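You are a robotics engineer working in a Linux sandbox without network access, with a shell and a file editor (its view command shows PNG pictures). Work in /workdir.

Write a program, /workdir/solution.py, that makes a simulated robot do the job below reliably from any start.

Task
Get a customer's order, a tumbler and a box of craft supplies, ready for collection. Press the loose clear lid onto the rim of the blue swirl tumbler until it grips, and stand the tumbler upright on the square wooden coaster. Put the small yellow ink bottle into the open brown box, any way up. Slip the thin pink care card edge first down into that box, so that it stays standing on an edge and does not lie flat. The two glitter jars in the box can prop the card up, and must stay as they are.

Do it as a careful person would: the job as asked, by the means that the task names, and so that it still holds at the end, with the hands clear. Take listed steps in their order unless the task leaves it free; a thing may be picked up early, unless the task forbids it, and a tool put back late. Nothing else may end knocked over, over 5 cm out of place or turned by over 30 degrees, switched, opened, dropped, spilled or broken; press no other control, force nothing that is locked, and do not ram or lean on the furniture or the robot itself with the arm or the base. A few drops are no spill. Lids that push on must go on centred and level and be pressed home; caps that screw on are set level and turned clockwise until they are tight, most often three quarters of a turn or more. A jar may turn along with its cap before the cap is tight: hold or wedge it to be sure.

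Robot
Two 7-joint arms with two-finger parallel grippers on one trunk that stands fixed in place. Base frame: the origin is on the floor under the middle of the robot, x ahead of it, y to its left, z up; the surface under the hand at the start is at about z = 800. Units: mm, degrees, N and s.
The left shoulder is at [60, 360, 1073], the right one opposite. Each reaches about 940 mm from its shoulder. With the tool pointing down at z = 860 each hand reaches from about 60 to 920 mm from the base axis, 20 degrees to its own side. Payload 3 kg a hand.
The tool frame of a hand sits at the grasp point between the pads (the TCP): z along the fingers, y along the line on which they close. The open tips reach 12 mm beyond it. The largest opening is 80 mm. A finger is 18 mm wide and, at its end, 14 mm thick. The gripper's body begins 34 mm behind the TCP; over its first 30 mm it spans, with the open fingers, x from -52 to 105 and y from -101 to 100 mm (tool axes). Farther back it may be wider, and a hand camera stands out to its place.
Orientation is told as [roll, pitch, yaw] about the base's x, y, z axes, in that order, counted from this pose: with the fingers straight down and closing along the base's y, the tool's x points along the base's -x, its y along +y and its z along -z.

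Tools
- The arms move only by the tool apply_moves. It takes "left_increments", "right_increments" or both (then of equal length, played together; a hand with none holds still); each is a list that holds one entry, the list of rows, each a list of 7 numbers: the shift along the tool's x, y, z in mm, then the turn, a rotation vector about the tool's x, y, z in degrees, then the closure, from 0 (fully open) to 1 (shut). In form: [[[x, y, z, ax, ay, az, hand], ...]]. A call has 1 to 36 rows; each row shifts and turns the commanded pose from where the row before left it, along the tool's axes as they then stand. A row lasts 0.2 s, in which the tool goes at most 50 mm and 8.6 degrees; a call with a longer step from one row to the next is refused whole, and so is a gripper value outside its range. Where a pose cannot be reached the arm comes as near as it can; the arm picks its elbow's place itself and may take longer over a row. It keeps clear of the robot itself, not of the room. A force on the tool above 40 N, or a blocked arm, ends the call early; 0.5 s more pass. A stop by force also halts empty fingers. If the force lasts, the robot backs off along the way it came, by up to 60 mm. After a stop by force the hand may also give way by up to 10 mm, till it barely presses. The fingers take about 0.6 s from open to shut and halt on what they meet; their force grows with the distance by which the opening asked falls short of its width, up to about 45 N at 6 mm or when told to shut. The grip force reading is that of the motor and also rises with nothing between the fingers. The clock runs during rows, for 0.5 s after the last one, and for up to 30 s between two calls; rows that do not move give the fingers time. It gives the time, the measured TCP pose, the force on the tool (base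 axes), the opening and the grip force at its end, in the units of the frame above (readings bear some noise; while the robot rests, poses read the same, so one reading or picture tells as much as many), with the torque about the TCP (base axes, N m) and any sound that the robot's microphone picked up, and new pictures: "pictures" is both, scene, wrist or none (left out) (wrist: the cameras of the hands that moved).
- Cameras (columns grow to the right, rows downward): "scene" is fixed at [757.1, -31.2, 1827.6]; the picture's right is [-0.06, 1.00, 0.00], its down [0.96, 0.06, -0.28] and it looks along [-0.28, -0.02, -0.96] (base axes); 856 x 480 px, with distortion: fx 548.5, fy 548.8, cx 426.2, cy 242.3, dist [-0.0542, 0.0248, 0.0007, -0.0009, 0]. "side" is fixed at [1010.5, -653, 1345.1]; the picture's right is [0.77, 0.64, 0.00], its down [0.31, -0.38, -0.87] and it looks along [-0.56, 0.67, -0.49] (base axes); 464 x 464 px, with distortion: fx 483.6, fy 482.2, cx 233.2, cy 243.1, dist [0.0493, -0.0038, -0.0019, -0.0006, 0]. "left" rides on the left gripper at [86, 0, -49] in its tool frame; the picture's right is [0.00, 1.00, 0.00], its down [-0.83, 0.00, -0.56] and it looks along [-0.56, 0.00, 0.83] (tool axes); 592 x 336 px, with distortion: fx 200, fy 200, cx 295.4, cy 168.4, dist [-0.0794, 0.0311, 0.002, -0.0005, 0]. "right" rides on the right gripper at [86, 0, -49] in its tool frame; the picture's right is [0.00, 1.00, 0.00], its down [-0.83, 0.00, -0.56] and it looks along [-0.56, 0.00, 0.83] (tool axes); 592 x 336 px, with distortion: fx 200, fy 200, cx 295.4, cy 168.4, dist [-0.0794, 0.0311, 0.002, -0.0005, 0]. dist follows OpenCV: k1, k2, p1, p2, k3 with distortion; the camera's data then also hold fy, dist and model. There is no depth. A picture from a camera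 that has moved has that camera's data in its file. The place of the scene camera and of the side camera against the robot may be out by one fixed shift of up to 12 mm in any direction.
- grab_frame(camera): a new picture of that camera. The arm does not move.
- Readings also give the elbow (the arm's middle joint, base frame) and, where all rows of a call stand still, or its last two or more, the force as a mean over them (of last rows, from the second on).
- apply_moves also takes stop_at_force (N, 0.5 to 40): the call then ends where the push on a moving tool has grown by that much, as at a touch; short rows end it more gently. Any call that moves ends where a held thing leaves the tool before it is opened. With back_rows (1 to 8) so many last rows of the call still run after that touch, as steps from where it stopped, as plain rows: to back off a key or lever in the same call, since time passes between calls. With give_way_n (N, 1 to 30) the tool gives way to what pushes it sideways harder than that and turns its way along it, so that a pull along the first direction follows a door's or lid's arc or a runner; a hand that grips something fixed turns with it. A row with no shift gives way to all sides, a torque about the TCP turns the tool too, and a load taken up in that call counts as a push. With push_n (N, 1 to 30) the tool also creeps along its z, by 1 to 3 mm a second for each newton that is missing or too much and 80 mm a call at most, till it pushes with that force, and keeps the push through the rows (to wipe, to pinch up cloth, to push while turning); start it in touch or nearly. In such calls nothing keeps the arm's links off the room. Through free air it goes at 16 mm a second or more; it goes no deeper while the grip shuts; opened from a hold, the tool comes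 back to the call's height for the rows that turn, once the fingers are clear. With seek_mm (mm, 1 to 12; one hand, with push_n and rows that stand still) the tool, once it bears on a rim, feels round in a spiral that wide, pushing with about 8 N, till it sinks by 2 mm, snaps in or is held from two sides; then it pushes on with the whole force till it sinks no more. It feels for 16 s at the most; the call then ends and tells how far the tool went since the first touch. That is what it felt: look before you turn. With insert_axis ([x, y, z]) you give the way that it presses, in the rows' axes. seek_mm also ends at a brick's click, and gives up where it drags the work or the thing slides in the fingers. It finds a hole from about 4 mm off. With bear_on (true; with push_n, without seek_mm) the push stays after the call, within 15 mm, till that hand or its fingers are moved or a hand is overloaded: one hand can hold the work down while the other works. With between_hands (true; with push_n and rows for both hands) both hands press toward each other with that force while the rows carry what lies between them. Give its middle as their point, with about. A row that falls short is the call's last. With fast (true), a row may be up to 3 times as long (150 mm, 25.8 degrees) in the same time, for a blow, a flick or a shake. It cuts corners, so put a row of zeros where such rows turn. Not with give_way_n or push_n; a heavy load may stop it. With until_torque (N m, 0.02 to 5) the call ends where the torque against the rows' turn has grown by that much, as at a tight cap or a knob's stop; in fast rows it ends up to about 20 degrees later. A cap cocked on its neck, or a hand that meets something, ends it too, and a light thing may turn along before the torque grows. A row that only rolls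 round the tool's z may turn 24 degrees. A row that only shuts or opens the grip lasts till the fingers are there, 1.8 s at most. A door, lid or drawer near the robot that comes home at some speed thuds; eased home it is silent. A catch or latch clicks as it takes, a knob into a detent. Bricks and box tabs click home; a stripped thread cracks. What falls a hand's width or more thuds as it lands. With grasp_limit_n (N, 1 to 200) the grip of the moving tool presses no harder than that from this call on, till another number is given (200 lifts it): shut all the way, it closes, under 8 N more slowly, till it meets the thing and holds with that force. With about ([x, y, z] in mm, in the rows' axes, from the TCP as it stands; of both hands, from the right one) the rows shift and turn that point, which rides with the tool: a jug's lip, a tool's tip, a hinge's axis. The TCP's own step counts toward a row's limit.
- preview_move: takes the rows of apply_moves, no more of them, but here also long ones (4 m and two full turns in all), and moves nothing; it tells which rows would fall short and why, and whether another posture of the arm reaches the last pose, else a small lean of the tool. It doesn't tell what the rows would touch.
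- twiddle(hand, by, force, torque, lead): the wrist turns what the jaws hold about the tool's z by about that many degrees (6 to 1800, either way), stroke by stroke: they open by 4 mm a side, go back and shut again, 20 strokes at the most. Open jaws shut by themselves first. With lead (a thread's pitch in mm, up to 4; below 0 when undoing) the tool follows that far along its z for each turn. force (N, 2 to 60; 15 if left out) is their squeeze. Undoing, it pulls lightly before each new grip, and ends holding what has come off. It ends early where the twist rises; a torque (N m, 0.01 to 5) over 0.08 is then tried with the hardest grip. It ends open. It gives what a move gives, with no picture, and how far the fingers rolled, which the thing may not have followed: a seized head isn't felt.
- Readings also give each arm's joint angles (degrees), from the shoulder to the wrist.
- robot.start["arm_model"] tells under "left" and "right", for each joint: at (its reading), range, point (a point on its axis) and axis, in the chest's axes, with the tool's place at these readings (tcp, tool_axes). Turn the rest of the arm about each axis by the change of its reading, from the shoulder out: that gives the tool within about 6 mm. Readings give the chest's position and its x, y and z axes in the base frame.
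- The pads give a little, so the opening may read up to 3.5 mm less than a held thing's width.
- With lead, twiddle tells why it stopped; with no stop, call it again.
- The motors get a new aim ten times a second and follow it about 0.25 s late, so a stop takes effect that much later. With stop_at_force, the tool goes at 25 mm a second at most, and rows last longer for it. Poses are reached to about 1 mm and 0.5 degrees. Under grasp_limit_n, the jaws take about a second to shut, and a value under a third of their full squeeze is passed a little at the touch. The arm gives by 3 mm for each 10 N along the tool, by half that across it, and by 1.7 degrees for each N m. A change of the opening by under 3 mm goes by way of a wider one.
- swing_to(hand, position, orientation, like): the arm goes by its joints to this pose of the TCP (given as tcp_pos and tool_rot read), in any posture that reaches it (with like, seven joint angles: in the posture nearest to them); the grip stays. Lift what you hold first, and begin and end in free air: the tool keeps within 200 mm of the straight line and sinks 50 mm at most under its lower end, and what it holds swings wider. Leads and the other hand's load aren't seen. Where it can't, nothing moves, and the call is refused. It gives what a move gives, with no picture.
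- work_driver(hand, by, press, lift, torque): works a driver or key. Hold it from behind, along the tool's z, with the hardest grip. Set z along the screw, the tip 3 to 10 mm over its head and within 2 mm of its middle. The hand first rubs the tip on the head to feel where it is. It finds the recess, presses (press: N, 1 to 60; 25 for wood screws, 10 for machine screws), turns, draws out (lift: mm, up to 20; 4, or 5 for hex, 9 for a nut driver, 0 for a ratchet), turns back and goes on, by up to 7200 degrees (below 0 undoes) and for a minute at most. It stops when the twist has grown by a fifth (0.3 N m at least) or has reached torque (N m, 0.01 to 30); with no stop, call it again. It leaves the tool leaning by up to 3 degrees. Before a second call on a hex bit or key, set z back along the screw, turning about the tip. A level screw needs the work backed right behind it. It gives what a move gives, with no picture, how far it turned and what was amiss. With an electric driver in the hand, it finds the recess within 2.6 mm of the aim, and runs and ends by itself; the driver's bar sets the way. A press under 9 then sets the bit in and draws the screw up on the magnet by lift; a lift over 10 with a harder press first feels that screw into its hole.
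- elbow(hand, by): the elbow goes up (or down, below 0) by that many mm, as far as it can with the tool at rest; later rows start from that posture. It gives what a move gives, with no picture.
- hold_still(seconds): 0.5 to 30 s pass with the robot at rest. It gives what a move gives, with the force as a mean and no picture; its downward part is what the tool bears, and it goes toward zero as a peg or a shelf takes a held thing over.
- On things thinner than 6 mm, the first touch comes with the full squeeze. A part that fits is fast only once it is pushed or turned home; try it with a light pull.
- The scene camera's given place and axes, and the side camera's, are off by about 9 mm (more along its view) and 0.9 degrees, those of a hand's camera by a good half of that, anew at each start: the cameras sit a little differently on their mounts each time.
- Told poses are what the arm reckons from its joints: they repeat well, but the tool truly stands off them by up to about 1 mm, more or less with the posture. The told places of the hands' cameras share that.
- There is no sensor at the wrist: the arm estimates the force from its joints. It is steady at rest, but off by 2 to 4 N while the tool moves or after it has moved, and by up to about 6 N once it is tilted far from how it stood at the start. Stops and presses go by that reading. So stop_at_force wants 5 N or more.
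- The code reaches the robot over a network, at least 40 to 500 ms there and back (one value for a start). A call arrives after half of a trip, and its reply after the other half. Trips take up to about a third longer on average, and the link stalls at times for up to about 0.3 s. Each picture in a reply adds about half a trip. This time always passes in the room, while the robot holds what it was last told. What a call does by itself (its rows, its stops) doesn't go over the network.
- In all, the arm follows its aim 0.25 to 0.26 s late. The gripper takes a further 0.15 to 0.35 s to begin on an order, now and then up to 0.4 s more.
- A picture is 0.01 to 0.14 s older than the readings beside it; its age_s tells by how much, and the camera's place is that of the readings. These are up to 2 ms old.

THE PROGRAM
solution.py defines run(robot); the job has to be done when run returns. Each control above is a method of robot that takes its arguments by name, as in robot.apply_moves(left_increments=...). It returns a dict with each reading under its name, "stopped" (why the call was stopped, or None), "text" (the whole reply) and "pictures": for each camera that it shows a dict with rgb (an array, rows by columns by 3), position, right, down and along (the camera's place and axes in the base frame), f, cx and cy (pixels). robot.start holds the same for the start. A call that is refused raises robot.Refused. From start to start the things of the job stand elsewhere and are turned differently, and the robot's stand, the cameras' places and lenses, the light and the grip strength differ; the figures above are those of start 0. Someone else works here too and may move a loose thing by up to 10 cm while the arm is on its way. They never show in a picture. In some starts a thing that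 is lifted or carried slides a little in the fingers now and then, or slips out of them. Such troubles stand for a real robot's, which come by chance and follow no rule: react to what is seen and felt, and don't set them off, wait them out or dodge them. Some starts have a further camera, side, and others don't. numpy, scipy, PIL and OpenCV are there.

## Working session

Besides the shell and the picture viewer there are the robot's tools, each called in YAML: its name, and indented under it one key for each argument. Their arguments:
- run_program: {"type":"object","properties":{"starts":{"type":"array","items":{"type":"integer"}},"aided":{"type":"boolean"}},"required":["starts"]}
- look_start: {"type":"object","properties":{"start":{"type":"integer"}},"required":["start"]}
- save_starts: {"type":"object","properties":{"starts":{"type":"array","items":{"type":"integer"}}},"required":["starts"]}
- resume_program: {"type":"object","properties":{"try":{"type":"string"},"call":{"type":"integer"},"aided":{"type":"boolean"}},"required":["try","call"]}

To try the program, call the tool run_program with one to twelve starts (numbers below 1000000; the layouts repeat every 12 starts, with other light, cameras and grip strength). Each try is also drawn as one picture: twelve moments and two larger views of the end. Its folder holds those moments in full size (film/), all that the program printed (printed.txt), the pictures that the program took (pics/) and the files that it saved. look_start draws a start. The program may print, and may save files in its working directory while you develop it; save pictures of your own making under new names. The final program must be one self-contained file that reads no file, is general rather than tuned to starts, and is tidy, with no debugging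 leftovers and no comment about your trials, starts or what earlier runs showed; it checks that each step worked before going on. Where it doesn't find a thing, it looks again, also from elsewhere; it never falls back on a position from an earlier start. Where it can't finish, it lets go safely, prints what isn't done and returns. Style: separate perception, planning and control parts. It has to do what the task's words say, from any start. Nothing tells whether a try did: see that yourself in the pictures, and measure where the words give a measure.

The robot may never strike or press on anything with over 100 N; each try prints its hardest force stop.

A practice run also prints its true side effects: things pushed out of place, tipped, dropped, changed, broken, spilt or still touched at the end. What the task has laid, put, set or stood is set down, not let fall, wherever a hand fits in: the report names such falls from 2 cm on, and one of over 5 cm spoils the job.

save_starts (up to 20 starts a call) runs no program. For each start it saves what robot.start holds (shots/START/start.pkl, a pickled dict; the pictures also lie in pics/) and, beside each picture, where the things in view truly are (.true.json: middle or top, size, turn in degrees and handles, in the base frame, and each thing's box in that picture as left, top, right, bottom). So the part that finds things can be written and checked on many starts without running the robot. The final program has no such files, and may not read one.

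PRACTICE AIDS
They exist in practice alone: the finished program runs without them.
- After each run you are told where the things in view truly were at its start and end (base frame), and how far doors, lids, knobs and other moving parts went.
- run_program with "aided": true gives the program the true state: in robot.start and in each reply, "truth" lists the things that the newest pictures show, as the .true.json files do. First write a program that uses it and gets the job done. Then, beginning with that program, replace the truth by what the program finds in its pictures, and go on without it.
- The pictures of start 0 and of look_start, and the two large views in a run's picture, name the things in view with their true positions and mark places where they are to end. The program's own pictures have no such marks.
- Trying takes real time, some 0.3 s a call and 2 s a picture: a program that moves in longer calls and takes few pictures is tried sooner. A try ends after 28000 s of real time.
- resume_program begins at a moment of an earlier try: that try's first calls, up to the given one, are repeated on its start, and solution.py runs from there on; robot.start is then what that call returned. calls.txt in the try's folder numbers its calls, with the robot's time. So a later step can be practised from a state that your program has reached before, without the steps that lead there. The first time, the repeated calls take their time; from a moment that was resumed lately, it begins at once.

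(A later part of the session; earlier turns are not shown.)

resume_program:
  try: "051_start2012"
  call: 67
  aided: true

```text
start 2012: the program ran to its end; ended at 103 s after 4 calls; force stops 0; side effects: done tumbler/cap is still touched; picture: runs/053_start2012/film.png
truly, at the start (base frame, mm): blue swirl tumbler middle [522.0, -212.0, 908.0], turned 38.0 degrees; wooden coaster middle [657.0, -447.0, 806.0], turned -123.0 degrees; yellow ink bottle middle [620.0, 240.0, 843.0], turned 0.0 degrees; packing box middle [700.0, 0.0, 844.0], turned -90.0 degrees; care card middle [513.0, 231.0, 801.0], turned -47.0 degrees; gift carton top [700.0, 0.0, 804.0], turned -90.0 degrees; ink bottle cap middle [620.0, 240.0, 873.0], turned 0.0 degrees; lid middle [700.0, 45.0, 887.0], turned -90.0 degrees; glitter jar middle [700.0, 45.0, 847.0], turned -90.0 degrees; turner switch middle [900.0, 304.0, 941.0], turned to -12.0 degrees (shut -12.0, open 12.0); lid middle [700.0, -45.0, 887.0], turned -90.0 degrees; drive socket middle [900.0, 253.0, 896.0], turned to 0.0 degrees (shut 0.0, open 360.0); glitter jar middle [700.0, -45.0, 847.0], turned -90.0 degrees; mixing cup middle [765.0, 420.0, 833.0], turned -94.0 degrees; turner arm middle [900.0, 95.0, 896.0], turned 90.0 degrees; cup turner middle [899.0, 183.0, 869.0], turned -90.0 degrees
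truly, at the end (base frame, mm): blue swirl tumbler middle [522.0, -212.0, 908.0], turned 38.0 degrees; wooden coaster middle [657.0, -447.0, 806.0], turned -123.0 degrees; yellow ink bottle middle [620.0, 240.0, 843.0], turned 0.0 degrees; packing box middle [700.0, 0.0, 844.0], turned -90.0 degrees; care card middle [513.0, 231.0, 801.0], turned -47.0 degrees; gift carton top [700.0, 0.0, 804.0], turned -90.0 degrees; tumbler lid middle [540.0, -100.0, 808.0], turned -90.0 degrees; glitter jar middle [700.0, -45.0, 847.0], turned -90.0 degrees; lid middle [700.0, -45.0, 887.0], turned -90.0 degrees; glitter jar middle [700.0, 45.0, 847.0], turned -90.0 degrees; lid middle [700.0, 45.0, 887.0], turned -90.0 degrees; white ink bottle middle [765.0, -296.0, 843.0], turned -86.0 degrees; ink bottle cap middle [765.0, -296.0, 873.0], turned -86.0 degrees; teal ink bottle middle [761.0, -351.0, 843.0], turned -71.0 degrees; ink bottle cap middle [761.0, -351.0, 873.0], turned -71.0 degrees; ink bottle cap middle [620.0, 240.0, 873.0], turned 0.0 degrees
truly, parts that move: turner switch turns from -12 (shut) to 12 (open) degrees: -12 at the start, -12 to -12 on the way, -12 at the end; drive socket turns from 0 (shut) to 360 (open) degrees: 0 at the start, 0 to 0 on the way, 0 at the end
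[0] EVENT left [540.7, -100.0, 821.0] [0.1, -0.2, -134.9] 73.3 41.6 [0.3, -0.7, -1.5]
[0] EVENT right [419.6, -449.6, 1199.7] [0.1, 0.1, -0.2] 80.0 0.0 [0.1, -0.6, 0.3]
[0] EVENT None None {'tumbler': array([ 522., -212.,  908.,   38.,    0.]), 'box': array([700.,   0., 844., -90.,   0.]), 'lid': array([ 540., -100.,  808.,  -90.,    0.])}
[4] EVENT left [540.7, -100.0, 821.0] [0.1, -0.2, -134.9] 73.3 41.6 [0.1, -0.5, -1.2]
[4] EVENT right [419.6, -449.6, 1199.7] [0.1, 0.1, -0.2] 80.0 0.1 [0.0, -0.7, 0.3]
[4] EVENT None None {'tumbler': array([ 522., -212.,  908.,   38.,    0.]), 'box': array([700.,   0., 844., -90.,   0.]), 'lid': array([ 540., -100.,  808.,  -90.,    0.])}
```

resume_program:
  try: "051_start2012"
  call: 68
  aided: true

```text
start 2012: the program ran to its end; ended at 104 s after 4 calls; force stops 0; side effects: done tumbler/cap is still touched; picture: runs/054_start2012/film.png
truly, at the start (base frame, mm): blue swirl tumbler middle [522.0, -212.0, 908.0], turned 38.0 degrees; wooden coaster middle [657.0, -447.0, 806.0], turned -123.0 degrees; yellow ink bottle middle [620.0, 240.0, 843.0], turned 0.0 degrees; packing box middle [700.0, 0.0, 844.0], turned -90.0 degrees; care card middle [513.0, 231.0, 801.0], turned -47.0 degrees; gift carton top [700.0, 0.0, 804.0], turned -90.0 degrees; ink bottle cap middle [620.0, 240.0, 873.0], turned 0.0 degrees; lid middle [700.0, 45.0, 887.0], turned -90.0 degrees; glitter jar middle [700.0, 45.0, 847.0], turned -90.0 degrees; turner switch middle [900.0, 304.0, 941.0], turned to -12.0 degrees (shut -12.0, open 12.0); lid middle [700.0, -45.0, 887.0], turned -90.0 degrees; drive socket middle [900.0, 253.0, 896.0], turned to 0.0 degrees (shut 0.0, open 360.0); glitter jar middle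 [700.0, -45.0, 847.0], turned -90.0 degrees; mixing cup middle [765.0, 420.0, 833.0], turned -94.0 degrees; turner arm middle [900.0, 95.0, 896.0], turned 90.0 degrees; cup turner middle [899.0, 183.0, 869.0], turned -90.0 degrees
truly, at the end (base frame, mm): blue swirl tumbler middle [522.0, -212.0, 908.0], turned 38.0 degrees; wooden coaster middle [657.0, -447.0, 806.0], turned -123.0 degrees; yellow ink bottle middle [620.0, 240.0, 843.0], turned 0.0 degrees; packing box middle [700.0, 0.0, 844.0], turned -90.0 degrees; care card middle [513.0, 231.0, 801.0], turned -47.0 degrees; gift carton top [700.0, 0.0, 804.0], turned -90.0 degrees; tumbler lid middle [540.0, -100.0, 827.0], turned -90.0 degrees; glitter jar middle [700.0, -45.0, 847.0], turned -90.0 degrees; lid middle [700.0, -45.0, 887.0], turned -90.0 degrees; glitter jar middle [700.0, 45.0, 847.0], turned -90.0 degrees; lid middle [700.0, 45.0, 887.0], turned -90.0 degrees; white ink bottle middle [765.0, -296.0, 843.0], turned -86.0 degrees; ink bottle cap middle [765.0, -296.0, 873.0], turned -86.0 degrees; teal ink bottle middle [761.0, -351.0, 843.0], turned -71.0 degrees; ink bottle cap middle [761.0, -351.0, 873.0], turned -71.0 degrees; ink bottle cap middle [620.0, 240.0, 873.0], turned 0.0 degrees
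truly, parts that move: turner switch turns from -12 (shut) to 12 (open) degrees: -12 at the start, -12 to -12 on the way, -12 at the end; drive socket turns from 0 (shut) to 360 (open) degrees: 0 at the start, 0 to 0 on the way, 0 at the end
[0] EVENT left [540.9, -99.4, 841.1] [0.1, -0.2, -134.9] 73.3 42.0 [-0.6, -0.3, -2.9]
[0] EVENT right [419.6, -449.7, 1199.8] [0.1, 0.1, -0.2] 80.0 0.0 [0.2, -1.0, 0.7]
[0] EVENT None None {'tumbler': array([ 522., -212.,  908.,   38.,    0.]), 'box': array([700.,   0., 844., -90.,   0.]), 'lid': array([ 540., -100.,  828.,  -90.,    0.])}
[4] EVENT left [540.6, -99.6, 840.9] [0.1, -0.2, -134.9] 73.3 41.6 [-0.2, -0.3, -2.3]
[4] EVENT right [419.6, -449.6, 1199.8] [0.1, 0.1, -0.2] 80.0 0.0 [0.1, -1.0, 0.5]
[4] EVENT None None {'tumbler': array([ 522., -212.,  908.,   38.,    0.]), 'box': array([700.,   0., 844., -90.,   0.]), 'lid': array([ 540., -100.,  827.,  -90.,    0.])}
```

```bash
cd /workdir && for r in 2004 2007 2012; do echo $r; awk '{printf "%s:%s%s ", $1,$2,($4=="grab_frame"?"G":($4=="swing_to"?"S":""))}' runs/051_start$r/calls.txt | cut -d' ' -f56-150; done; cat dev/slides.py; ls runs/051_start2004/film runs/051_start2007/film
```

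```text
2004
56:101.2 57:101.4G 58:102.4 59:104.3 60:105.2 61:106.1 62:106.2G 63:107.2 64:109.3 65:110.2 66:111.1 67:113.0 68:113.9 69:115.7 70:116.8 71:117.9 72:119.9 73:121.2 74:122.8 75:129.9 76:130.8 77:131.0G 78:132.2 79:135.7 80:135.9G 81:136.9 82:137.1G 83:138.1 84:138.2G 85:141.9 86:142.8 87:143.2G 88:147.1 89:148.0 90:148.1G 91:149.1 92:150.0 93:156.1 94:157.0 95:157.9 96:158.7 97:159.6 98:161.5 99:162.4 100:164.2 101:165.2 102:166.3 103:169.8 104:172.6 105:173.7 106:175.6 107:177.3 108:180.9 109:182.0 110:182.2G 111:184.8 112:185.7 113:185.9G 114:190.9 115:191.8 116:192.0G 117:193.0 118:194.9 119:195.8 120:196.0G 121:197.0 122:197.9 123:198.8 124:200.8 125:201.8 126:202.7 127:203.5 128:205.4 129:206.3 130:207.2 131:208.1 132:209.0 133:210.8 134:211.8 135:212.9 136:214.9 137:216.2 138:217.8 139:221.3 140:222.2 141:222.4G 142:223.7 143:227.3 144:227.5G 145:228.5 146:228.7G 147:229.7 148:229.9G 149:233.4 150:234.3
2007
56:80.8 57:80.8G 58:81.6 59:83.4 60:84.1 61:85.9 62:86.6 63:88.3 64:89.3 65:90.2 66:92.7 67:93.9 68:95.4 69:97.2 70:98.7 71:99.5 72:102.9 73:103.8 74:106.2 75:106.9 76:107.0G 77:107.8 78:109.4 79:112.4 80:113.1 81:113.2G 82:114.2 83:117.3 84:117.4G 85:118.2 86:118.3G 87:119.1 88:119.1G 89:122.3 90:123.0 91:123.1G 92:125.1 93:125.8 94:125.9G 95:127.2 96:129.0 97:131.5 98:132.3 99:132.3G 100:133.7 101:135.8 102:138.2 103:138.9 104:139.0G 105:140.4 106:142.4 107:145.2 108:145.9 109:145.9G 110:147.5 111:149.8 112:152.6 113:153.3 114:153.4G 115:155.2 116:157.5 117:162.7 118:163.4 119:163.5G 120:165.2 121:170.1 122:175.2 123:176.0 124:176.1G 125:178.7 126:180.3 127:185.7 128:186.4 129:186.5G 130:187.5 131:190.7 132:192.1S 133:192.2G 134:192.9 135:193.0G 136:193.8 137:193.8G 138:197.0 139:197.7 140:197.8G 141:199.9 142:200.7 143:200.7G 144:202.0 145:203.7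 146:206.3 147:207.1 148:207.1G 149:208.4 150:210.6
2012
56:88.5 57:89.3 58:90.2 59:90.3G 60:91.2 61:93.3 62:94.2 63:95.0 64:96.9 65:97.7 66:99.5 67:100.5 68:101.6 69:102.7 70:104.0 71:105.6 72:107.3 73:111.9 74:113.5S 75:117.6 76:118.4 77:118.6G 78:119.8 79:123.3 80:123.4G 81:124.4 82:124.5G 83:125.5 84:125.6G 85:129.7 86:130.5 87:130.7G 88:132.4 89:135.0 90:141.4 91:142.2 92:142.4G 93:143.4 94:144.2 95:150.3 96:151.1 97:152.0 98:153.8 99:154.7 100:156.4 101:157.5 102:158.5 103:159.4 104:162.3 105:163.5 106:165.4 107:167.0 108:168.9 109:174.3 110:176.8 111:177.6 112:177.8G 113:178.9 114:181.0 115:186.9 116:187.7 117:187.9G 118:190.4 119:191.3 120:191.4G 121:192.4 122:194.3 123:195.1 124:196.0 125:196.1G 126:197.1 127:199.1 128:200.0 129:201.8 130:202.7 131:204.5 132:205.5 133:206.6 134:209.0 135:210.2 136:212.0 137:214.0 138:215.7 139:216.7 140:220.2 141:221.2 142:222.2 143:226.9 144:229.4 145:230.2 146:230.4G 147:231.4 148:233.0 149:236.1 150:236.9
import sys,re,glob,numpy as np
for f in sorted(glob.glob('/workdir/runs/%s*/trace.txt'%(sys.argv[1] if len(sys.argv)>1 else ''))):
    last={}
    for l in open(f):
        m=re.match(r'\[(\d+)\]\s+true (\w+) \[(.*?)\]\s+in (\w+) \[(.*?)\] w ([\d.]+)',l)
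        if not m: continue
        k=m[2]; p=np.array(m[3].split(),float); r=np.array(m[5].split(),float); w=float(m[6])
        held={'lid':70<w<77,'tumbler':67<w<77,'bottle':8<w<31,'card':w<4}.get(k)
        if held and k in last and np.linalg.norm(last[k][0]-r)>1.5 and int(m[1])-last[k][1]<12: print(f.split('/')[-2],m[1],k,last[k][0],'->',r,p,w)
        if held: last[k]=(r,int(m[1]))
        else: last.pop(k,None)
runs/051_start2004/film:
00_0s.png
01_24s.png
02_51s.png
03_94s.png
04_120s.png
05_156s.png
06_195s.png
07_240s.png
08_302s.png
09_424s.png
10_525s.png
11_616s.png

runs/051_start2007/film:
00_0s.png
01_33s.png
02_86s.png
03_125s.png
04_204s.png
05_267s.png
06_400s.png
07_531s.png
08_638s.png
09_712s.png
10_872s.png
11_982s.png
```

View /workdir/runs/051_start2004/film.png

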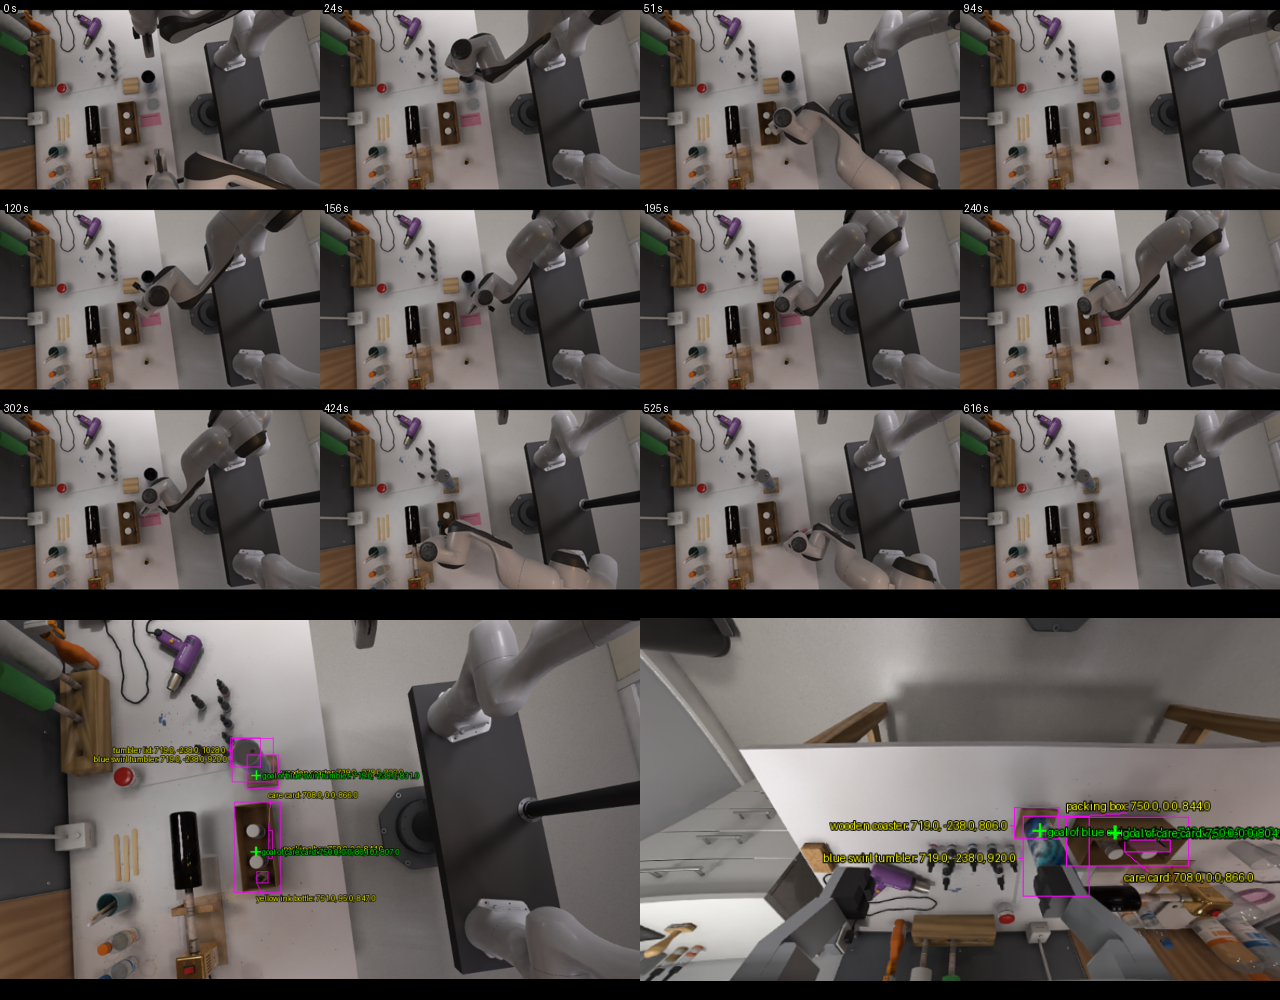

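```bash
cd /workdir && cp dev/final_051.py solution.py && wc -l dev/src/*.py solution.py && diff -r dev/src dev/src_051 && cat dev/src/00_head.py dev/src/10_things.py
```

```text
   115 dev/src/00_head.py
   156 dev/src/10_things.py
    92 dev/src/20_view.py
   137 dev/src/22_fit.py
   224 dev/src/24_find.py
   186 dev/src/30_planning.py
   229 dev/src/32_visits.py
   169 dev/src/40_control.py
   230 dev/src/50_bench.py
   556 dev/src/60_job.py
  2082 solution.py
  4176 total
"""Gets a tumbler and a box of craft supplies ready for collection.

The parts, in this order: what is known of the things, perception, planning, control, the job.
Units are mm, degrees and N. A pose is [x, y, z, roll, pitch, yaw] of a hand's grasp point in the
base frame: the tool, pointing down, leans by the rotation vector [roll, pitch, 0] and then turns
by yaw about the vertical. The yaw is not wrapped, so it also tells how the wrist is wound.
"""
import itertools
from dataclasses import dataclass, field, replace

import cv2
import numpy as np
from scipy.ndimage import map_coordinates, maximum_filter
from scipy.optimize import least_squares
from scipy.spatial.transform import Rotation

TABLE = 800.0


class Setback(Exception):
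    """A step did not work out; it may be tried again."""


class Slip(Setback):
    """A thing has left a hand unbidden, over the spot xy."""

    def __init__(self, name, xy):
        super().__init__(f"the {name} has slipped out of the hand")
        self.name, self.xy = name, xy


def attitude(pose):
    return Rotation.from_rotvec([0, 0, pose[5]], degrees=True) * Rotation.from_rotvec(
        [pose[3], pose[4], 0], degrees=True)


def tool_axes(pose):
    return attitude(pose).as_matrix() * [-1, 1, -1]


def read_pose(position, angles, near_yaw):
    """The pose for a position and angles as the robot tells them."""
    turn = Rotation.from_euler("xyz", angles, degrees=True)
    yaw = 2 * np.degrees(np.arctan2(*turn.as_quat()[2:]))
    lean = (Rotation.from_rotvec([0, 0, -yaw], degrees=True) * turn).as_rotvec(degrees=True)
    return np.r_[position, lean[:2], near_yaw + wrap(yaw - near_yaw)]


def make_pose(xy, z, yaw, pitch=0.0, roll=0.0):
    return np.array([xy[0], xy[1], z, roll, pitch, yaw], float)


def shifted(pose, offset):
    """A pose or a place, moved by an offset in its first two or three numbers."""
    return pose + np.r_[offset, np.zeros(len(pose) - len(offset))]


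def raised(pose, by):
    return shifted(pose, [0, 0, by])


def at_height(pose, z):
    return raised(pose, z - pose[2])


def backed(pose, by):
    """The pose that far back along the tool."""
    return shifted(pose, -by * tool_axes(pose)[:, 2])


def rolled(pose, by):
    """The pose turned by that much about the tool's own axis."""
    return np.r_[pose[:3], turn_matrix(-by) @ pose[3:5], pose[5] + by]


def heading(angle):
    return np.array([np.cos(np.radians(angle)), np.sin(np.radians(angle))])


def turn_matrix(angle):
    return np.column_stack([heading(angle), heading(angle + 90)])


def lift(xy, z):
    xy = np.asarray(xy, float)
    return np.concatenate([xy, np.broadcast_to(z, xy.shape[:-1])[..., None]], -1)


def grid(*ticks):
    return np.stack(np.meshgrid(*ticks, indexing="ij"), -1)


def square_to(directions):
    """The level directions in space that are square to these level ones."""
    return lift(directions[..., ::-1] * [-1, 1], 0)


def wrap(angle, period=360.0):
    return (angle + period / 2) % period - period / 2


def distance(a, b):
    return float(np.linalg.norm(np.subtract(a, b)))


def bearing(start, goal):
    return float(np.degrees(np.arctan2(goal[1] - start[1], goal[0] - start[0])))


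def between(start, goal, step, turn):
    """The poses from start (left out) to goal, at most step mm and turn degrees apart."""
    change = goal - start
    count = max(1.0, np.linalg.norm(change[:3]) / step, np.abs(change[3:]).sum() / turn)
    count = int(np.ceil(count))
    return [start + change * (i + 1) / count for i in range(count)]


# ----------------------------------------------------------------------------------------------
# The things
# ----------------------------------------------------------------------------------------------

def ramp(value, zero, one):
    return np.clip((value - zero) / (one - zero), 0, 1)


CUES = {
    "pink": lambda v: ramp(v.red + v.blue, 0.05, 0.5) * ramp(v.light, -2.0, -1.5),
    "wood": lambda v: ramp(-v.blue, 0.0, 0.25) * ramp(v.light, -1.1, -0.7),
    "no wood": lambda v: 1 - CUES["wood"](v),
    "brown": lambda v: ramp(-v.blue - 0.2 * np.minimum(v.light, 0), 0.05, 0.5),
    "yellow": lambda v: ramp(-v.blue - v.red, 0.2, 0.5) * ramp(v.red, -0.15, -0.05),
    "ink": lambda v: ramp(-v.blue, 0.25, 0.35) * ramp(-v.blue - 2 * v.red, 0.03, 0.2),
    "blue": lambda v: ramp(v.blue - v.red, 0.05, 0.25),
    "glaze": lambda v: np.clip(2 * (v.blue - v.red) - 0.6 * v.light, -0.5, 1.2) / 0.4,
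    "white": lambda v: ramp(v.light + np.minimum(v.blue, 0), -1.0, -0.25),
    "black": lambda v: ramp(np.exp(v.light), 0.45, 0.1),
    "dark": lambda v: ramp(np.exp(v.light), 0.7, 0.2),
    "cap": lambda v: ramp(v.light, -0.6, -1.1) * ramp(np.hypot(v.red, v.blue), 0.4, 0.25),
    "grey": lambda v: ramp(np.hypot(v.red + 0.04, v.blue), 0.2, 0.12) * ramp(v.light, -0.95, -0.7),
    "flat": lambda v: np.maximum(CUES["grey"](v), CUES["pink"](v)),
    "smoky": lambda v: np.clip(-v.light - 3 * np.clip(v.red, -0.2, 0.1), -0.8, 1.5) / 0.25,
    "veil": lambda v: np.clip(-v.light - 3 * np.clip(v.red, -0.2, 0.3), -1.5, 1.5) / 0.25,
}


@dataclass(frozen=True)
class Shape:
    """The part by which a thing shows: an upright disc (radius) or rectangle (half sides) between
    the heights low and top. Its cue is about 1 higher inside it than round it, and the cue fill
    holds for most of its inside. A place of it is [x, y, yaw]."""
    name: str
    cue: str
    fill: str
    low: float
    top: float
    radius: float = 0.0
    half: tuple = (0.0, 0.0)
    symmetry: float = 180.0  # the least turn after which a rectangle looks the same
    band: float = 5.0  # how far inside and outside the outline the cue is compared
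    above: float = 0.0  # how far the whole thing stands out above this part
    beside: float = 0.0  # and beside it
    foot: float = TABLE  # the height on which it stands

    @property
    def crown(self):
        return self.top + self.above

    def outline(self, place, count):
        """Points on the outline and the outward directions there."""
        if self.radius:
            normals = heading(np.arange(count) * 360 / count).T
            return place[:2] + normals * self.radius, normals
        along = np.tile(np.linspace(-0.85, 0.85, count // 4), 4)[:, None]
        normals = np.repeat(heading(np.arange(4) * 90.0).T, count // 4, axis=0)
        points = (normals + along * normals[:, ::-1]) * self.half
        turn = turn_matrix(place[2]).T
        return place[:2] + points @ turn, normals @ turn

    def contour(self, place, eye):
        """The outline as it shows from the eye: its points, the level directions out of it, and
        the directions along it."""
        points, normals = self.outline(place, 96)
        facing = np.sum(normals * (eye[:2] - points), axis=1) > 0
        return lift(points, np.where(facing, self.low, self.top)), normals, square_to(normals)

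    def inside(self, place, eye):
        """Points within the contour."""
        arms = self.outline(place, 32)[0] - place[:2]
        return lift(place[:2] + arms * np.array([0.3, 0.55, 0.8])[:, None, None], self.top)

    def corners(self, place, margin=0.0):
        """Points round the whole thing, with a margin."""
        margin += self.beside
        if self.radius:
            ring = heading(np.arange(0, 360, 20.0)).T * (self.radius + margin)
        else:
            ring = np.array([[1, 1], [1, -1], [-1, 1], [-1, -1]]) * np.add(self.half, margin)
        ring = place[:2] + ring @ turn_matrix(place[2]).T
        return np.vstack([lift(ring, self.foot), lift(ring, self.crown)])

    def higher(self, by, **changes):
        return replace(self, low=self.low + by, top=self.top + by, foot=self.foot + by, **changes)

    def yaws(self):
        return [0.0] if self.radius else np.arange(0, self.symmetry, 7.5)


class Wall(Shape):
    """The side of an upright cylinder: two flanks, and the near arc of its upper end."""

    def radials(self, xy, eye, fractions):
        """Directions from the axis, at fractions of the way from the nearest line to a flank."""
        toward = eye[:2] - xy
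        flank = np.arccos(np.minimum(self.radius / np.linalg.norm(toward, axis=-1), 1))
        angles = (np.arctan2(toward[..., 1], toward[..., 0])[..., None]
                  + flank[..., None] * np.asarray(fractions))
        return np.stack([np.cos(angles), np.sin(angles)], -1)

    def contour(self, place, eye):
        arc = self.radials(place[:2], eye, np.linspace(-0.85, 0.85, 40))
        flanks = self.radials(place[:2], eye, np.repeat([-1, 1], 28))
        heights = np.tile(np.linspace(self.low + 60, self.top - 6, 28), 2)
        points = np.vstack([lift(place[:2] + arc * self.radius, self.top),
                            lift(place[:2] + flanks * self.radius, heights)])
        return points, np.vstack([-arc, flanks]), np.vstack([square_to(arc), [[0, 0, 1]] * 56])

    def inside(self, place, eye):
        radials = self.radials(place[..., :2], eye, [-0.5, 0, 0.5])
        ring = place[..., None, :2] + self.radius * radials
        heights = np.linspace(self.low + 12, self.top - 8, 7)
        return np.concatenate([lift(ring, z) for z in heights], -2)


class Base(Wall):
    """The near arc of an upright cylinder's lower end."""

    def contour(self, place, eye):
        arc = self.radials(place[:2], eye, np.linspace(-1, 1, 48))
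        return lift(place[:2] + arc * self.radius, self.low), arc, square_to(arc)


BRIM = 8.0  # the thickness of the lid's brim
PLUG = 7.5  # how far the lid reaches into the tumbler
BOX_FLOOR = TABLE + 4
CLUTTER = TABLE + 120  # what is carried stays above this, to clear the things that are not tracked

RIM = Shape("tumbler", "black", "dark", TABLE + 217, TABLE + 217, radius=33.0, above=BRIM,
            beside=4.0)
WALL = Wall("tumbler", "glaze", "blue", TABLE, TABLE + 216, radius=37.0, above=BRIM)
LID = Shape("lid", "smoky", "grey", TABLE + 8, TABLE + 15, radius=37.0, band=3.5)
COASTER = Shape("coaster", "wood", "wood", TABLE + 12, TABLE + 12, half=(50.0, 50.0),
                symmetry=90.0)
CARD = Shape("card", "pink", "pink", TABLE + 1, TABLE + 2, half=(63.5, 38.0))
BOX = Shape("box", "brown", "brown", TABLE, TABLE + 88, half=(125.0, 50.0), above=5.0)
JAR = Shape("jar", "white", "white", TABLE + 83, TABLE + 93, radius=19.0, band=4.0)
CAP = Shape("bottle", "dark", "dark", TABLE + 56, TABLE + 70, radius=10.7, above=20.0, beside=4.3)

RAISED_WALL = WALL.higher(COASTER.top - TABLE)
BASE = Base("tumbler", "no wood", "blue", COASTER.top + 2, COASTER.top + 60, radius=36.5)
RAISED_LID = LID.higher(7.0, cue="veil")  # lying or leaning on the coaster
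ASKEW_LID = LID.higher(211.0)  # on the rim
FALLEN = Shape("bottle", "cap", "yellow", TABLE + 13, TABLE + 13, half=(45.0, 14.5),
               symmetry=360.0, above=16.0)  # its yaw is the heading of its cap

# The shapes by which one and the same thing may show once it has gone astray
GUISES = ((WALL, RAISED_WALL), (LID, RAISED_LID), (CAP, FALLEN))

# The widths at which the fingers stand when they hold a thing
GRIP_WIDTHS = {"lid": (10.0, 77.0), "tumbler": (67.0, 77.0), "bottle": (8.0, 74.0),
               "card": (0.6, 4.0)}
BRIM_GRIP = 69.5  # a lid that is held narrower than this is not held by its brim
```

```bash
cd /workdir && cat dev/src/40_control.py
```

```text
# ----------------------------------------------------------------------------------------------
# Control
# ----------------------------------------------------------------------------------------------

@dataclass
class Load:
    """A thing in a hand."""
    name: str
    grasp: np.ndarray  # the pose in which it was taken up; None if it came off another thing
    corners: np.ndarray  # in the tool's axes


class Hand:
    """One arm with its gripper and camera, and their newest readings."""

    def __init__(self, robot, side, sounds):
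        self.robot, self.side = robot, side
        self.outward = 1.0 if side == "left" else -1.0
        self.model = ArmModel(robot.start, side)
        self.mount = None  # of the camera, once measured
        self.opening = OPEN  # as last asked for
        self.load = None
        self.sounds = sounds  # the lid's snaps and pops, as either hand's readings tell of them
        self.dead_ends = []  # poses on the way down to which it has met something
        self.read(robot.start, 0.0)

    def read(self, reply, near_yaw):
        self.pose = read_pose(reply[self.side + "_tcp_pos"], reply[self.side + "_tool_rot"],
                              near_yaw)
        self.joints = np.array(reply[self.side + "_joint angles"])
        self.width = reply[self.side + "_width"]
        self.force = np.array(reply[self.side + "_force"])  # DBG
        self.stopped = reply["stopped"]
        heard = str(reply.get("heard") or "")
        self.sounds += [sound for sound in ("snap", "pop") if sound in heard]
        if self.load and ("left the tool" in str(self.stopped) or not self.holds(self.load.name)
                          or (self.load.name == "tumbler" and "pop" in heard)):
            name, self.load = self.load.name, None
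            raise Slip(name, self.pose[:2])

    def holds(self, name):
        least, most = GRIP_WIDTHS[name]
        return least <= self.width <= most

    def hang(self):
        """How far the hand, with its load, reaches down from the grasp point."""
        if not self.load:
            return 50.0
        return max(-(self.load.corners @ tool_axes(self.pose)[2]).min(), 25.0)

    def upright(self):
        return np.hypot(*self.pose[3:5]) < 60

    def command(self, control, near_yaw, **arguments):
        try:
            reply = control(**arguments)
        except self.robot.Refused as refusal:
            raise Setback(f"a move of the {self.side} arm was refused: {refusal}") from refusal
        self.read(reply, near_yaw)

    def play(self, poses, **options):
        """One call through the poses."""
        rows = []
        for start, goal in zip([self.pose] + poses, poses):
            axes = tool_axes(start)
            turn = Rotation.from_matrix(axes.T @ tool_axes(goal)).as_rotvec(degrees=True)
            rows.append(np.r_[axes.T @ (goal - start)[:3], turn, 1 - self.opening / OPEN].tolist())
        self.command(self.robot.apply_moves, (self.pose[5] + poses[-1][5]) / 2,
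                     **{self.side + "_increments": [rows]}, **options)

    def follow(self, route, step=40.0, turn=7.0, **options):
        """Moves through the route's poses. Tells whether nothing stopped it."""
        poses = []
        for goal in route:
            poses += between(poses[-1] if poses else self.pose, goal, step, turn)
        for i in range(0, len(poses), 30):
            self.play(poses[i:i + 30], **options)
            if self.stopped:
                return False
        return True

    def move(self, *route, step=40.0, **options):
        """Moves through free air."""
        if not self.follow(route, step, **options):
            raise Setback(f"the {self.side} hand has met something")
        if distance(self.pose[:3], route[-1][:3]) > 12:
            raise Setback(f"the {self.side} hand did not get where it should")

    def settle(self, pose, within=1.0):
        """Moves to a pose close by and trims what is left over."""
        self.move(pose, step=15)
        for _ in range(3):
            left = pose - self.pose
            if np.hypot(*left[:2]) > within or np.abs(left[3:]).max() > 0.4:
                self.play([self.pose + 0.7 * left])

    def lower(self, by, force=6.0, step=3.0):
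        """Goes straight down until it meets something. Tells whether it did."""
        return not self.follow([raised(self.pose, -by)], step, stop_at_force=force)

    def come_down_to(self, grasp):
        """Tells whether the open fingers got down to the grasp without meeting anything."""
        for above in (22, 0):
            self.settle(at_height(grasp, self.pose[2]), within=0.4)
            if self.lower(self.pose[2] - grasp[2] - above, force=8, step=4):
                self.dead_ends.append(grasp)
                return False
        self.settle(grasp, within=0.4)
        return True

    def rise(self, by, step=20.0):
        self.move(raised(self.pose, by), step=step)

    def swing(self, pose, like):
        """Goes to the pose by the joints, into the posture nearest to like."""
        angles = attitude(pose).as_euler("xyz", degrees=True)
        self.command(self.robot.swing_to, pose[5], hand=self.side, position=pose[:3].tolist(),
                     orientation=angles.tolist(), like=like.tolist())
        if self.stopped:
            raise Setback(f"the {self.side} hand has met something")

    def open(self, opening=OPEN):
        self.opening, self.load = opening, None
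        self.play([self.pose])

    def let_go(self, opening):
        """Opens and draws back; sideways first if the fingers are left with little room, so that
        they do not catch under a brim."""
        tight = self.load is not None and opening - self.width < 15 and self.upright()
        self.open(opening)
        if tight:
            self.follow([shifted(self.pose, -45 * heading(self.pose[5]))], step=8)
        self.follow([backed(self.pose, 70)], step=15)

    def take(self, name, corners, force=200.0):
        """Shuts the fingers on the thing with these corners."""
        self.opening = 0.0
        self.play([self.pose], grasp_limit_n=force)
        self.play([self.pose] * 2)
        if not self.holds(name):
            raise Setback(f"the {self.side} hand did not get hold of the {name}")
        self.load = Load(name, self.pose, (corners - self.pose[:3]) @ tool_axes(self.pose))

    def picture(self):
        """A picture taken once the hand has come to rest."""
        self.play([self.pose])
        return self.robot.grab_frame(camera=self.side)["pictures"][self.side]

    def view(self, picture=None, with_load=False):
        """What the hand's camera sees, but for the hand itself and, as a rule, its load."""
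        view = View(picture or self.picture(), self.mount)
        self.hide_fingers(view)
        if self.load and not with_load:
            self.hide(view, self.load.corners)
        return view

    def hide(self, view, points):
        view.hide(points @ tool_axes(self.pose).T + self.pose[:3])

    def hide_fingers(self, view):
        inner, slack = self.width / 2, 7.0 if self.mount is None else 2.5
        self.hide(view, box_points((-30, 24), (-100, 100), (-40, -33), 200))
        tip = box_points((-9 - slack, 9 + slack), (inner - slack, inner + 15 + slack),
                         (-6, 12 + slack), 50)
        root = box_points((-12, 12 + slack), (inner - slack, inner + 28 + slack), (-34, -30), 50)
        for sign in (-1, 1):
            self.hide(view, np.vstack([tip, root]) * [1, sign, 1])
```

```bash
cd /workdir && sed -n 1,290p dev/src/60_job.py
```

```text
# ----------------------------------------------------------------------------------------------
# The job
# ----------------------------------------------------------------------------------------------

class Job(Bench):
    """The steps of the job. Each raises Setback unless it has seen or felt that it worked."""

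    def __init__(self, robot):
        super().__init__(robot)
        self.homes = {}  # by each thing's name, a free spot: as a rule where it was first taken
        self.lid_on = False  # whether the lid is thought to lie on the tumbler
        self.packed_bottle = None  # where in the box it shows
        self.edge = None
        self.upset = False  # whether a step was broken off

    def attempt(self, step, tries=6):
        """Tries a step, clearing up after each setback. Tells whether it worked."""
        for _ in range(tries):
            try:
                if self.upset:
                    self.clear_up()
                step()
                return True
            except Setback as setback:
                print(f"Setback: {setback}.")
                self.upset = True
                if isinstance(setback, Slip):
                    self.note_drop(setback.name, setback.xy)
        return False

    def note_drop(self, name, xy):
        self.dropped[name] = xy
        self.places.pop(name, None)
        if name == "lid":
            self.shapes[name] = LID
            self.lid_on = "tumbler" in self.places and distance(xy, self.lid_seat()[:2]) < 100
        elif name == "tumbler" and not self.snapped():  # it has slid out from under its lid
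            self.note_drop("lid", xy)
            if self.busy.upright() and self.busy.holds("lid"):
                self.busy.load = Load("lid", None, box_points((-40, 40), (-40, 40), (10, 32), 80))

    def clear_up(self):
        """Sets down what is held, as a rule where it was taken from, and draws the hand clear."""
        hand = next((hand for hand in self.hands if hand.load), self.busy)
        if hand.load and hand.load.grasp is None:
            hand.load.grasp = self.plan_lid_rest(hand)
        if hand.load and abs(hand.load.grasp[3]) > 45:
            self.lay_on_edge(hand)
        elif hand.load:
            self.travel(hand, raised(hand.load.grasp, 28))
            hand.lower(35, force=5)
        hand.let_go(min(hand.width + 20, OPEN))
        if not hand.upright():
            self.park(hand)
        self.upset = False

    def look_round(self):
        """Finds the things roughly, and measures the mounts of the hands' cameras."""
        self.survey()
        for name in self.shapes:
            self.pick_out(name, self.survey_views, 0.8)
        for hand in self.hands:
            names = sorted(("tumbler", "card", "coaster"), key=lambda name: distance(
                self.find(name)[:2], (550, 250 * hand.outward)))
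            for name in names:
                if hand.mount is None:
                    self.attempt(lambda: self.calibrate(hand, name), tries=1)
            if hand.mount is None:
                raise Setback(f"the mount of the {hand.side} camera could not be measured")

    def finish(self):
        for hand in self.hands:
            self.park(hand)

    # Ways of taking things and setting them down

    def take(self, hand, name, force=200.0):
        self.homes.setdefault(name, self.places[name][:2])
        hand.take(name, self.shapes[name].corners(self.places[name], 1), force)

    def pick_up(self, name, plan, opening=OPEN, force=200.0):
        """Looks at a low thing, takes it and lifts it a little. Gives the hand and the last pose
        of the plan."""
        hand, stops = self.approach(name, plan)
        hand.open(opening)
        if self.shapes[name] in (LID, CAP) and name not in self.dropped:
            hand.settle(raised(stops[1], 46))
            self.confirm(hand, name)
        if not hand.come_down_to(stops[1]):
            raise Setback(f"the hand met something on its way down to the {name}")
        self.take(hand, name, force)
        hand.rise(20, step=10)
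        return hand, stops[-1]

    def set_down(self, hand, goal, shape, opening=OPEN):
        """Sets the load down on the table, where it is to show by that shape."""
        self.travel(hand, raised(goal, 25))
        hand.lower(35, force=5)
        xy = goal[:2] + (tool_axes(goal) @ hand.load.corners.mean(axis=0))[:2]
        yaw = self.places[shape.name][2] + goal[5] - hand.load.grasp[5]
        self.shapes[shape.name], self.places[shape.name] = shape, np.r_[xy, yaw]
        hand.let_go(opening)

    def measure_edge(self, xy):
        """Finds the table's edge, and measures it abreast of that spot."""
        rough = find_table_edge(self.survey_views, Edge(np.array([400.0, 0.0]), 0.0), 130, 12, 900)
        self.edge = None
        if rough is not None:
            over = rough.at_depth(xy, 95)
            view = self.look_from((hand, [make_pose(over, TABLE + z, rough.inward, 25)])
                                  for hand in self.nearest_hands(xy) for z in (160, 280))
            abreast = Edge(rough.at_depth(xy, 0), rough.inward)
            self.edge = find_table_edge([view], abreast, 30, 4, 400)
            print("edge", self.edge)  # DBG
        if self.edge is None:
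            self.survey()
            raise Setback("the table's edge does not show")

    def pinch(self, hand, shape, place):
        """Takes a flat thing by the part that juts out over the table's edge."""
        high, near, pinch = pinch_route(hand, shape, place)
        self.swing_out(hand, high, LEVEL_POSTURE)
        hand.opening = 28.0 + shape.top - TABLE
        hand.move(near, step=25)
        hand.settle(near)
        hand.move(pinch, step=5, stop_at_force=8)
        hand.take(shape.name, replace(shape, above=4.0).corners(place) - [0, 0, 2])
        hand.rise(40, step=10)

    def lay_on_edge(self, hand):
        """Lays a pinched thing back; a little farther out if the lower finger meets the table."""
        pinch = hand.load.grasp
        if hand.upright():
            self.swing_out(hand, raised(backed(pinch, -40), 190), LEVEL_POSTURE)
        hand.move(at_height(pinch, hand.pose[2]), raised(pinch, 30), step=20)
        for out in (0, 4):
            hand.settle(raised(backed(pinch, out), 22))
            hand.lower(20, force=8)
            if hand.pose[2] - pinch[2] < 8:
                return
            hand.rise(10)
        raise Setback(f"the {hand.load.name} does not come to lie on the table")

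    # The lid

    def plan_lid(self, goal, stop=None, closing=None):
        """The way to bring the lid's top to the goal; if a stop is given, the fingers close along
        that heading there."""
        top = lift(self.places["lid"][:2], self.shapes["lid"].top)
        blocks = self.blocks("lid")
        options = lid_visits(self.nearest_hands(goal), top, goal)
        if stop is not None:
            options = closing_along(options, stop, closing)
        if self.shapes["lid"] is LID:
            options = (option for option in options if finger_gap(option[1][1], 66, blocks) > 0)
        return choose(options, blocks, wanted=12)

    def plan_lid_rest(self, hand):
        """The pose in which to lay down a lid that has come off: where it first lay, or else on
        the coaster. The tumbler may stand anywhere on the way that the hand has come."""
        hand.move(at_height(hand.pose, RAISED_WALL.crown + 45), step=15)
        start, end = self.homes["tumbler"], self.dropped["tumbler"]
        way = Block((start + end) / 2, RAISED_WALL.top, (distance(start, end) / 2, 0),
                    WALL.radius + 5, bearing(start, end))
        tops = [lift(self.homes["lid"], LID.top),
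                lift(self.places["coaster"][:2], COASTER.top + LID.top - TABLE)]
        _, (rest,) = choose(lid_rests(hand, tops), self.blocks() + [way], wanted=12)
        self.dropped["lid"] = rest[:2]
        return rest

    def lid_seat(self):
        """Where the middle of the lid's top is once it is on the tumbler."""
        return lift(self.find("tumbler")[:2], self.on_tumbler(RIM).crown)

    def feel_lid_home(self, closings):
        """Takes the lid where it is known to lie but does not show well, trying the fingers along
        one heading after the other, and lays it where it first lay."""
        for closing in closings:
            hand, (_, grasp, home) = self.plan_lid(lift(self.homes["lid"], LID.top), 1, closing)
            self.travel(hand, raised(grasp, 40))
            if hand.come_down_to(grasp):
                self.take(hand, "lid")
                hand.rise(20, step=5)
                return self.set_down(hand, home, LID)
            hand.rise(40)
        raise Setback("the fingers do not get round the lid")

    def turn_lid_over(self):
        """Lays the lid over the table's edge, pinches it there, and rolls it over."""
        self.measure_edge(self.homes["lid"])
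        pincher, place = plan_pinch(self.nearest_hands(self.homes["lid"]), LID, self.homes["lid"],
                                    self.edge, self.blocks("lid"))
        hand, goal = self.pick_up("lid", lambda: self.plan_lid(lift(place[:2], LID.top), 2,
                                                               self.edge.inward))
        self.set_down(hand, goal, LID)
        self.pinch(pincher, LID, place)
        high, _, pinch = pinch_route(pincher, LID, place)
        half_turn = -180 * pincher.outward
        pincher.move(high, step=20)
        pincher.play([rolled(pincher.pose, by) for by in np.linspace(0, half_turn, 24)])
        pincher.load.grasp = rolled(pinch, half_turn)
        self.lay_on_edge(pincher)
        pincher.let_go(45.0)
        self.park(pincher)
        self.places["lid"] = place * [1, 1, 0]
        self.feel_lid_home(self.edge.inward + np.array([0, 90]))

    def set_tumbler_aside(self):
        """Makes room round a lid that has dropped beside the tumbler: the two swap their homes."""
        lid, spot = self.places["lid"][:2], self.homes["lid"]
        if distance(lid, self.places["tumbler"][:2]) > 200 or distance(lid, spot) < 110:
            raise Setback("no way to reach the lid was found")
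        self.shapes["tumbler"] = self.on_tumbler(WALL)
        hand, stand = self.take_tumbler(lift(spot, TABLE))
        hand.rise(27, step=8)
        self.set_down(hand, stand, WALL)
        self.homes["lid"], self.homes["tumbler"] = self.homes["tumbler"], spot
        self.park(hand)
        self.inspect("lid")

    def retrieve_lid(self):
        """Brings a lid that has dropped back to its home, the right way up."""
        def plan():
            return self.plan_lid(lift(self.homes["lid"], LID.top))

        try:
            self.replan(plan)
        except Setback:
            self.set_tumbler_aside()
        hand, goal = self.pick_up("lid", plan)
        upside_down = hand.width < BRIM_GRIP
        self.set_down(hand, goal, LID)
        if upside_down:
            self.turn_lid_over()
        del self.dropped["lid"]

    def take_lid(self):
        """Gives the hand, and the yaw at which it is to lay the lid on the tumbler."""
        def plan():
            return self.plan_lid(self.lid_seat())

        def plan_rim():
            hand, (_, _, seat) = plan()
            return hand, [raised(seat, 45), seat]

        self.find("tumbler")
        for name in ("box", "lid"):
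            self.inspect(name)
        if "lid" in self.dropped:
            self.retrieve_lid()
        self.shapes["tumbler"] = self.on_tumbler(RIM)
        self.inspect("tumbler")
        self.approach("tumbler", plan_rim)
        hand, seat = self.pick_up("lid", plan)
        if hand.width < BRIM_GRIP:
            self.dropped["lid"] = self.places["lid"][:2]
            raise Setback("the lid is not held by its brim")
        return hand, seat[5]

    def lay_lid(self):
        hand, yaw = self.take_lid()
        grasp, top = hand.load.grasp, self.lid_seat()
        middle = (lift(self.places["lid"][:2], LID.top) - grasp[:3]) @ tool_axes(grasp) * [1, 0, 1]
        seat = make_pose(top, top[2], yaw, grasp[4])
        over, near, *way = lid_entry(shifted(seat, -tool_axes(seat) @ middle), top)
        self.travel(hand, over)
        self.confirm(hand, "tumbler")
        for _ in range(3):
            hand.settle(near, within=0.7)
            hand.follow(way, step=1.5, turn=1.3, stop_at_force=7)
            print("seat", hand.pose - way[-1])  # DBG
            if hand.pose[2] - way[-1][2] < 2.0 and abs(hand.pose[4] - way[-1][4]) < 1.5:
                break
            hand.rise(14, step=4)
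        else:
            raise Setback("the lid does not go into the rim")
        hand.settle(way[-1], within=0.7)
        if not hand.lower(6, force=5, step=1):
            raise Setback("the tumbler is not under the lid")
        print("seated", hand.pose - way[-1], hand.sounds)  # DBG
        hand.open()
        self.lid_on = True
        del self.places["lid"]
        hand.rise(40)

    def snapped(self):
        return self.sounds[-1:] == ["snap"]
```

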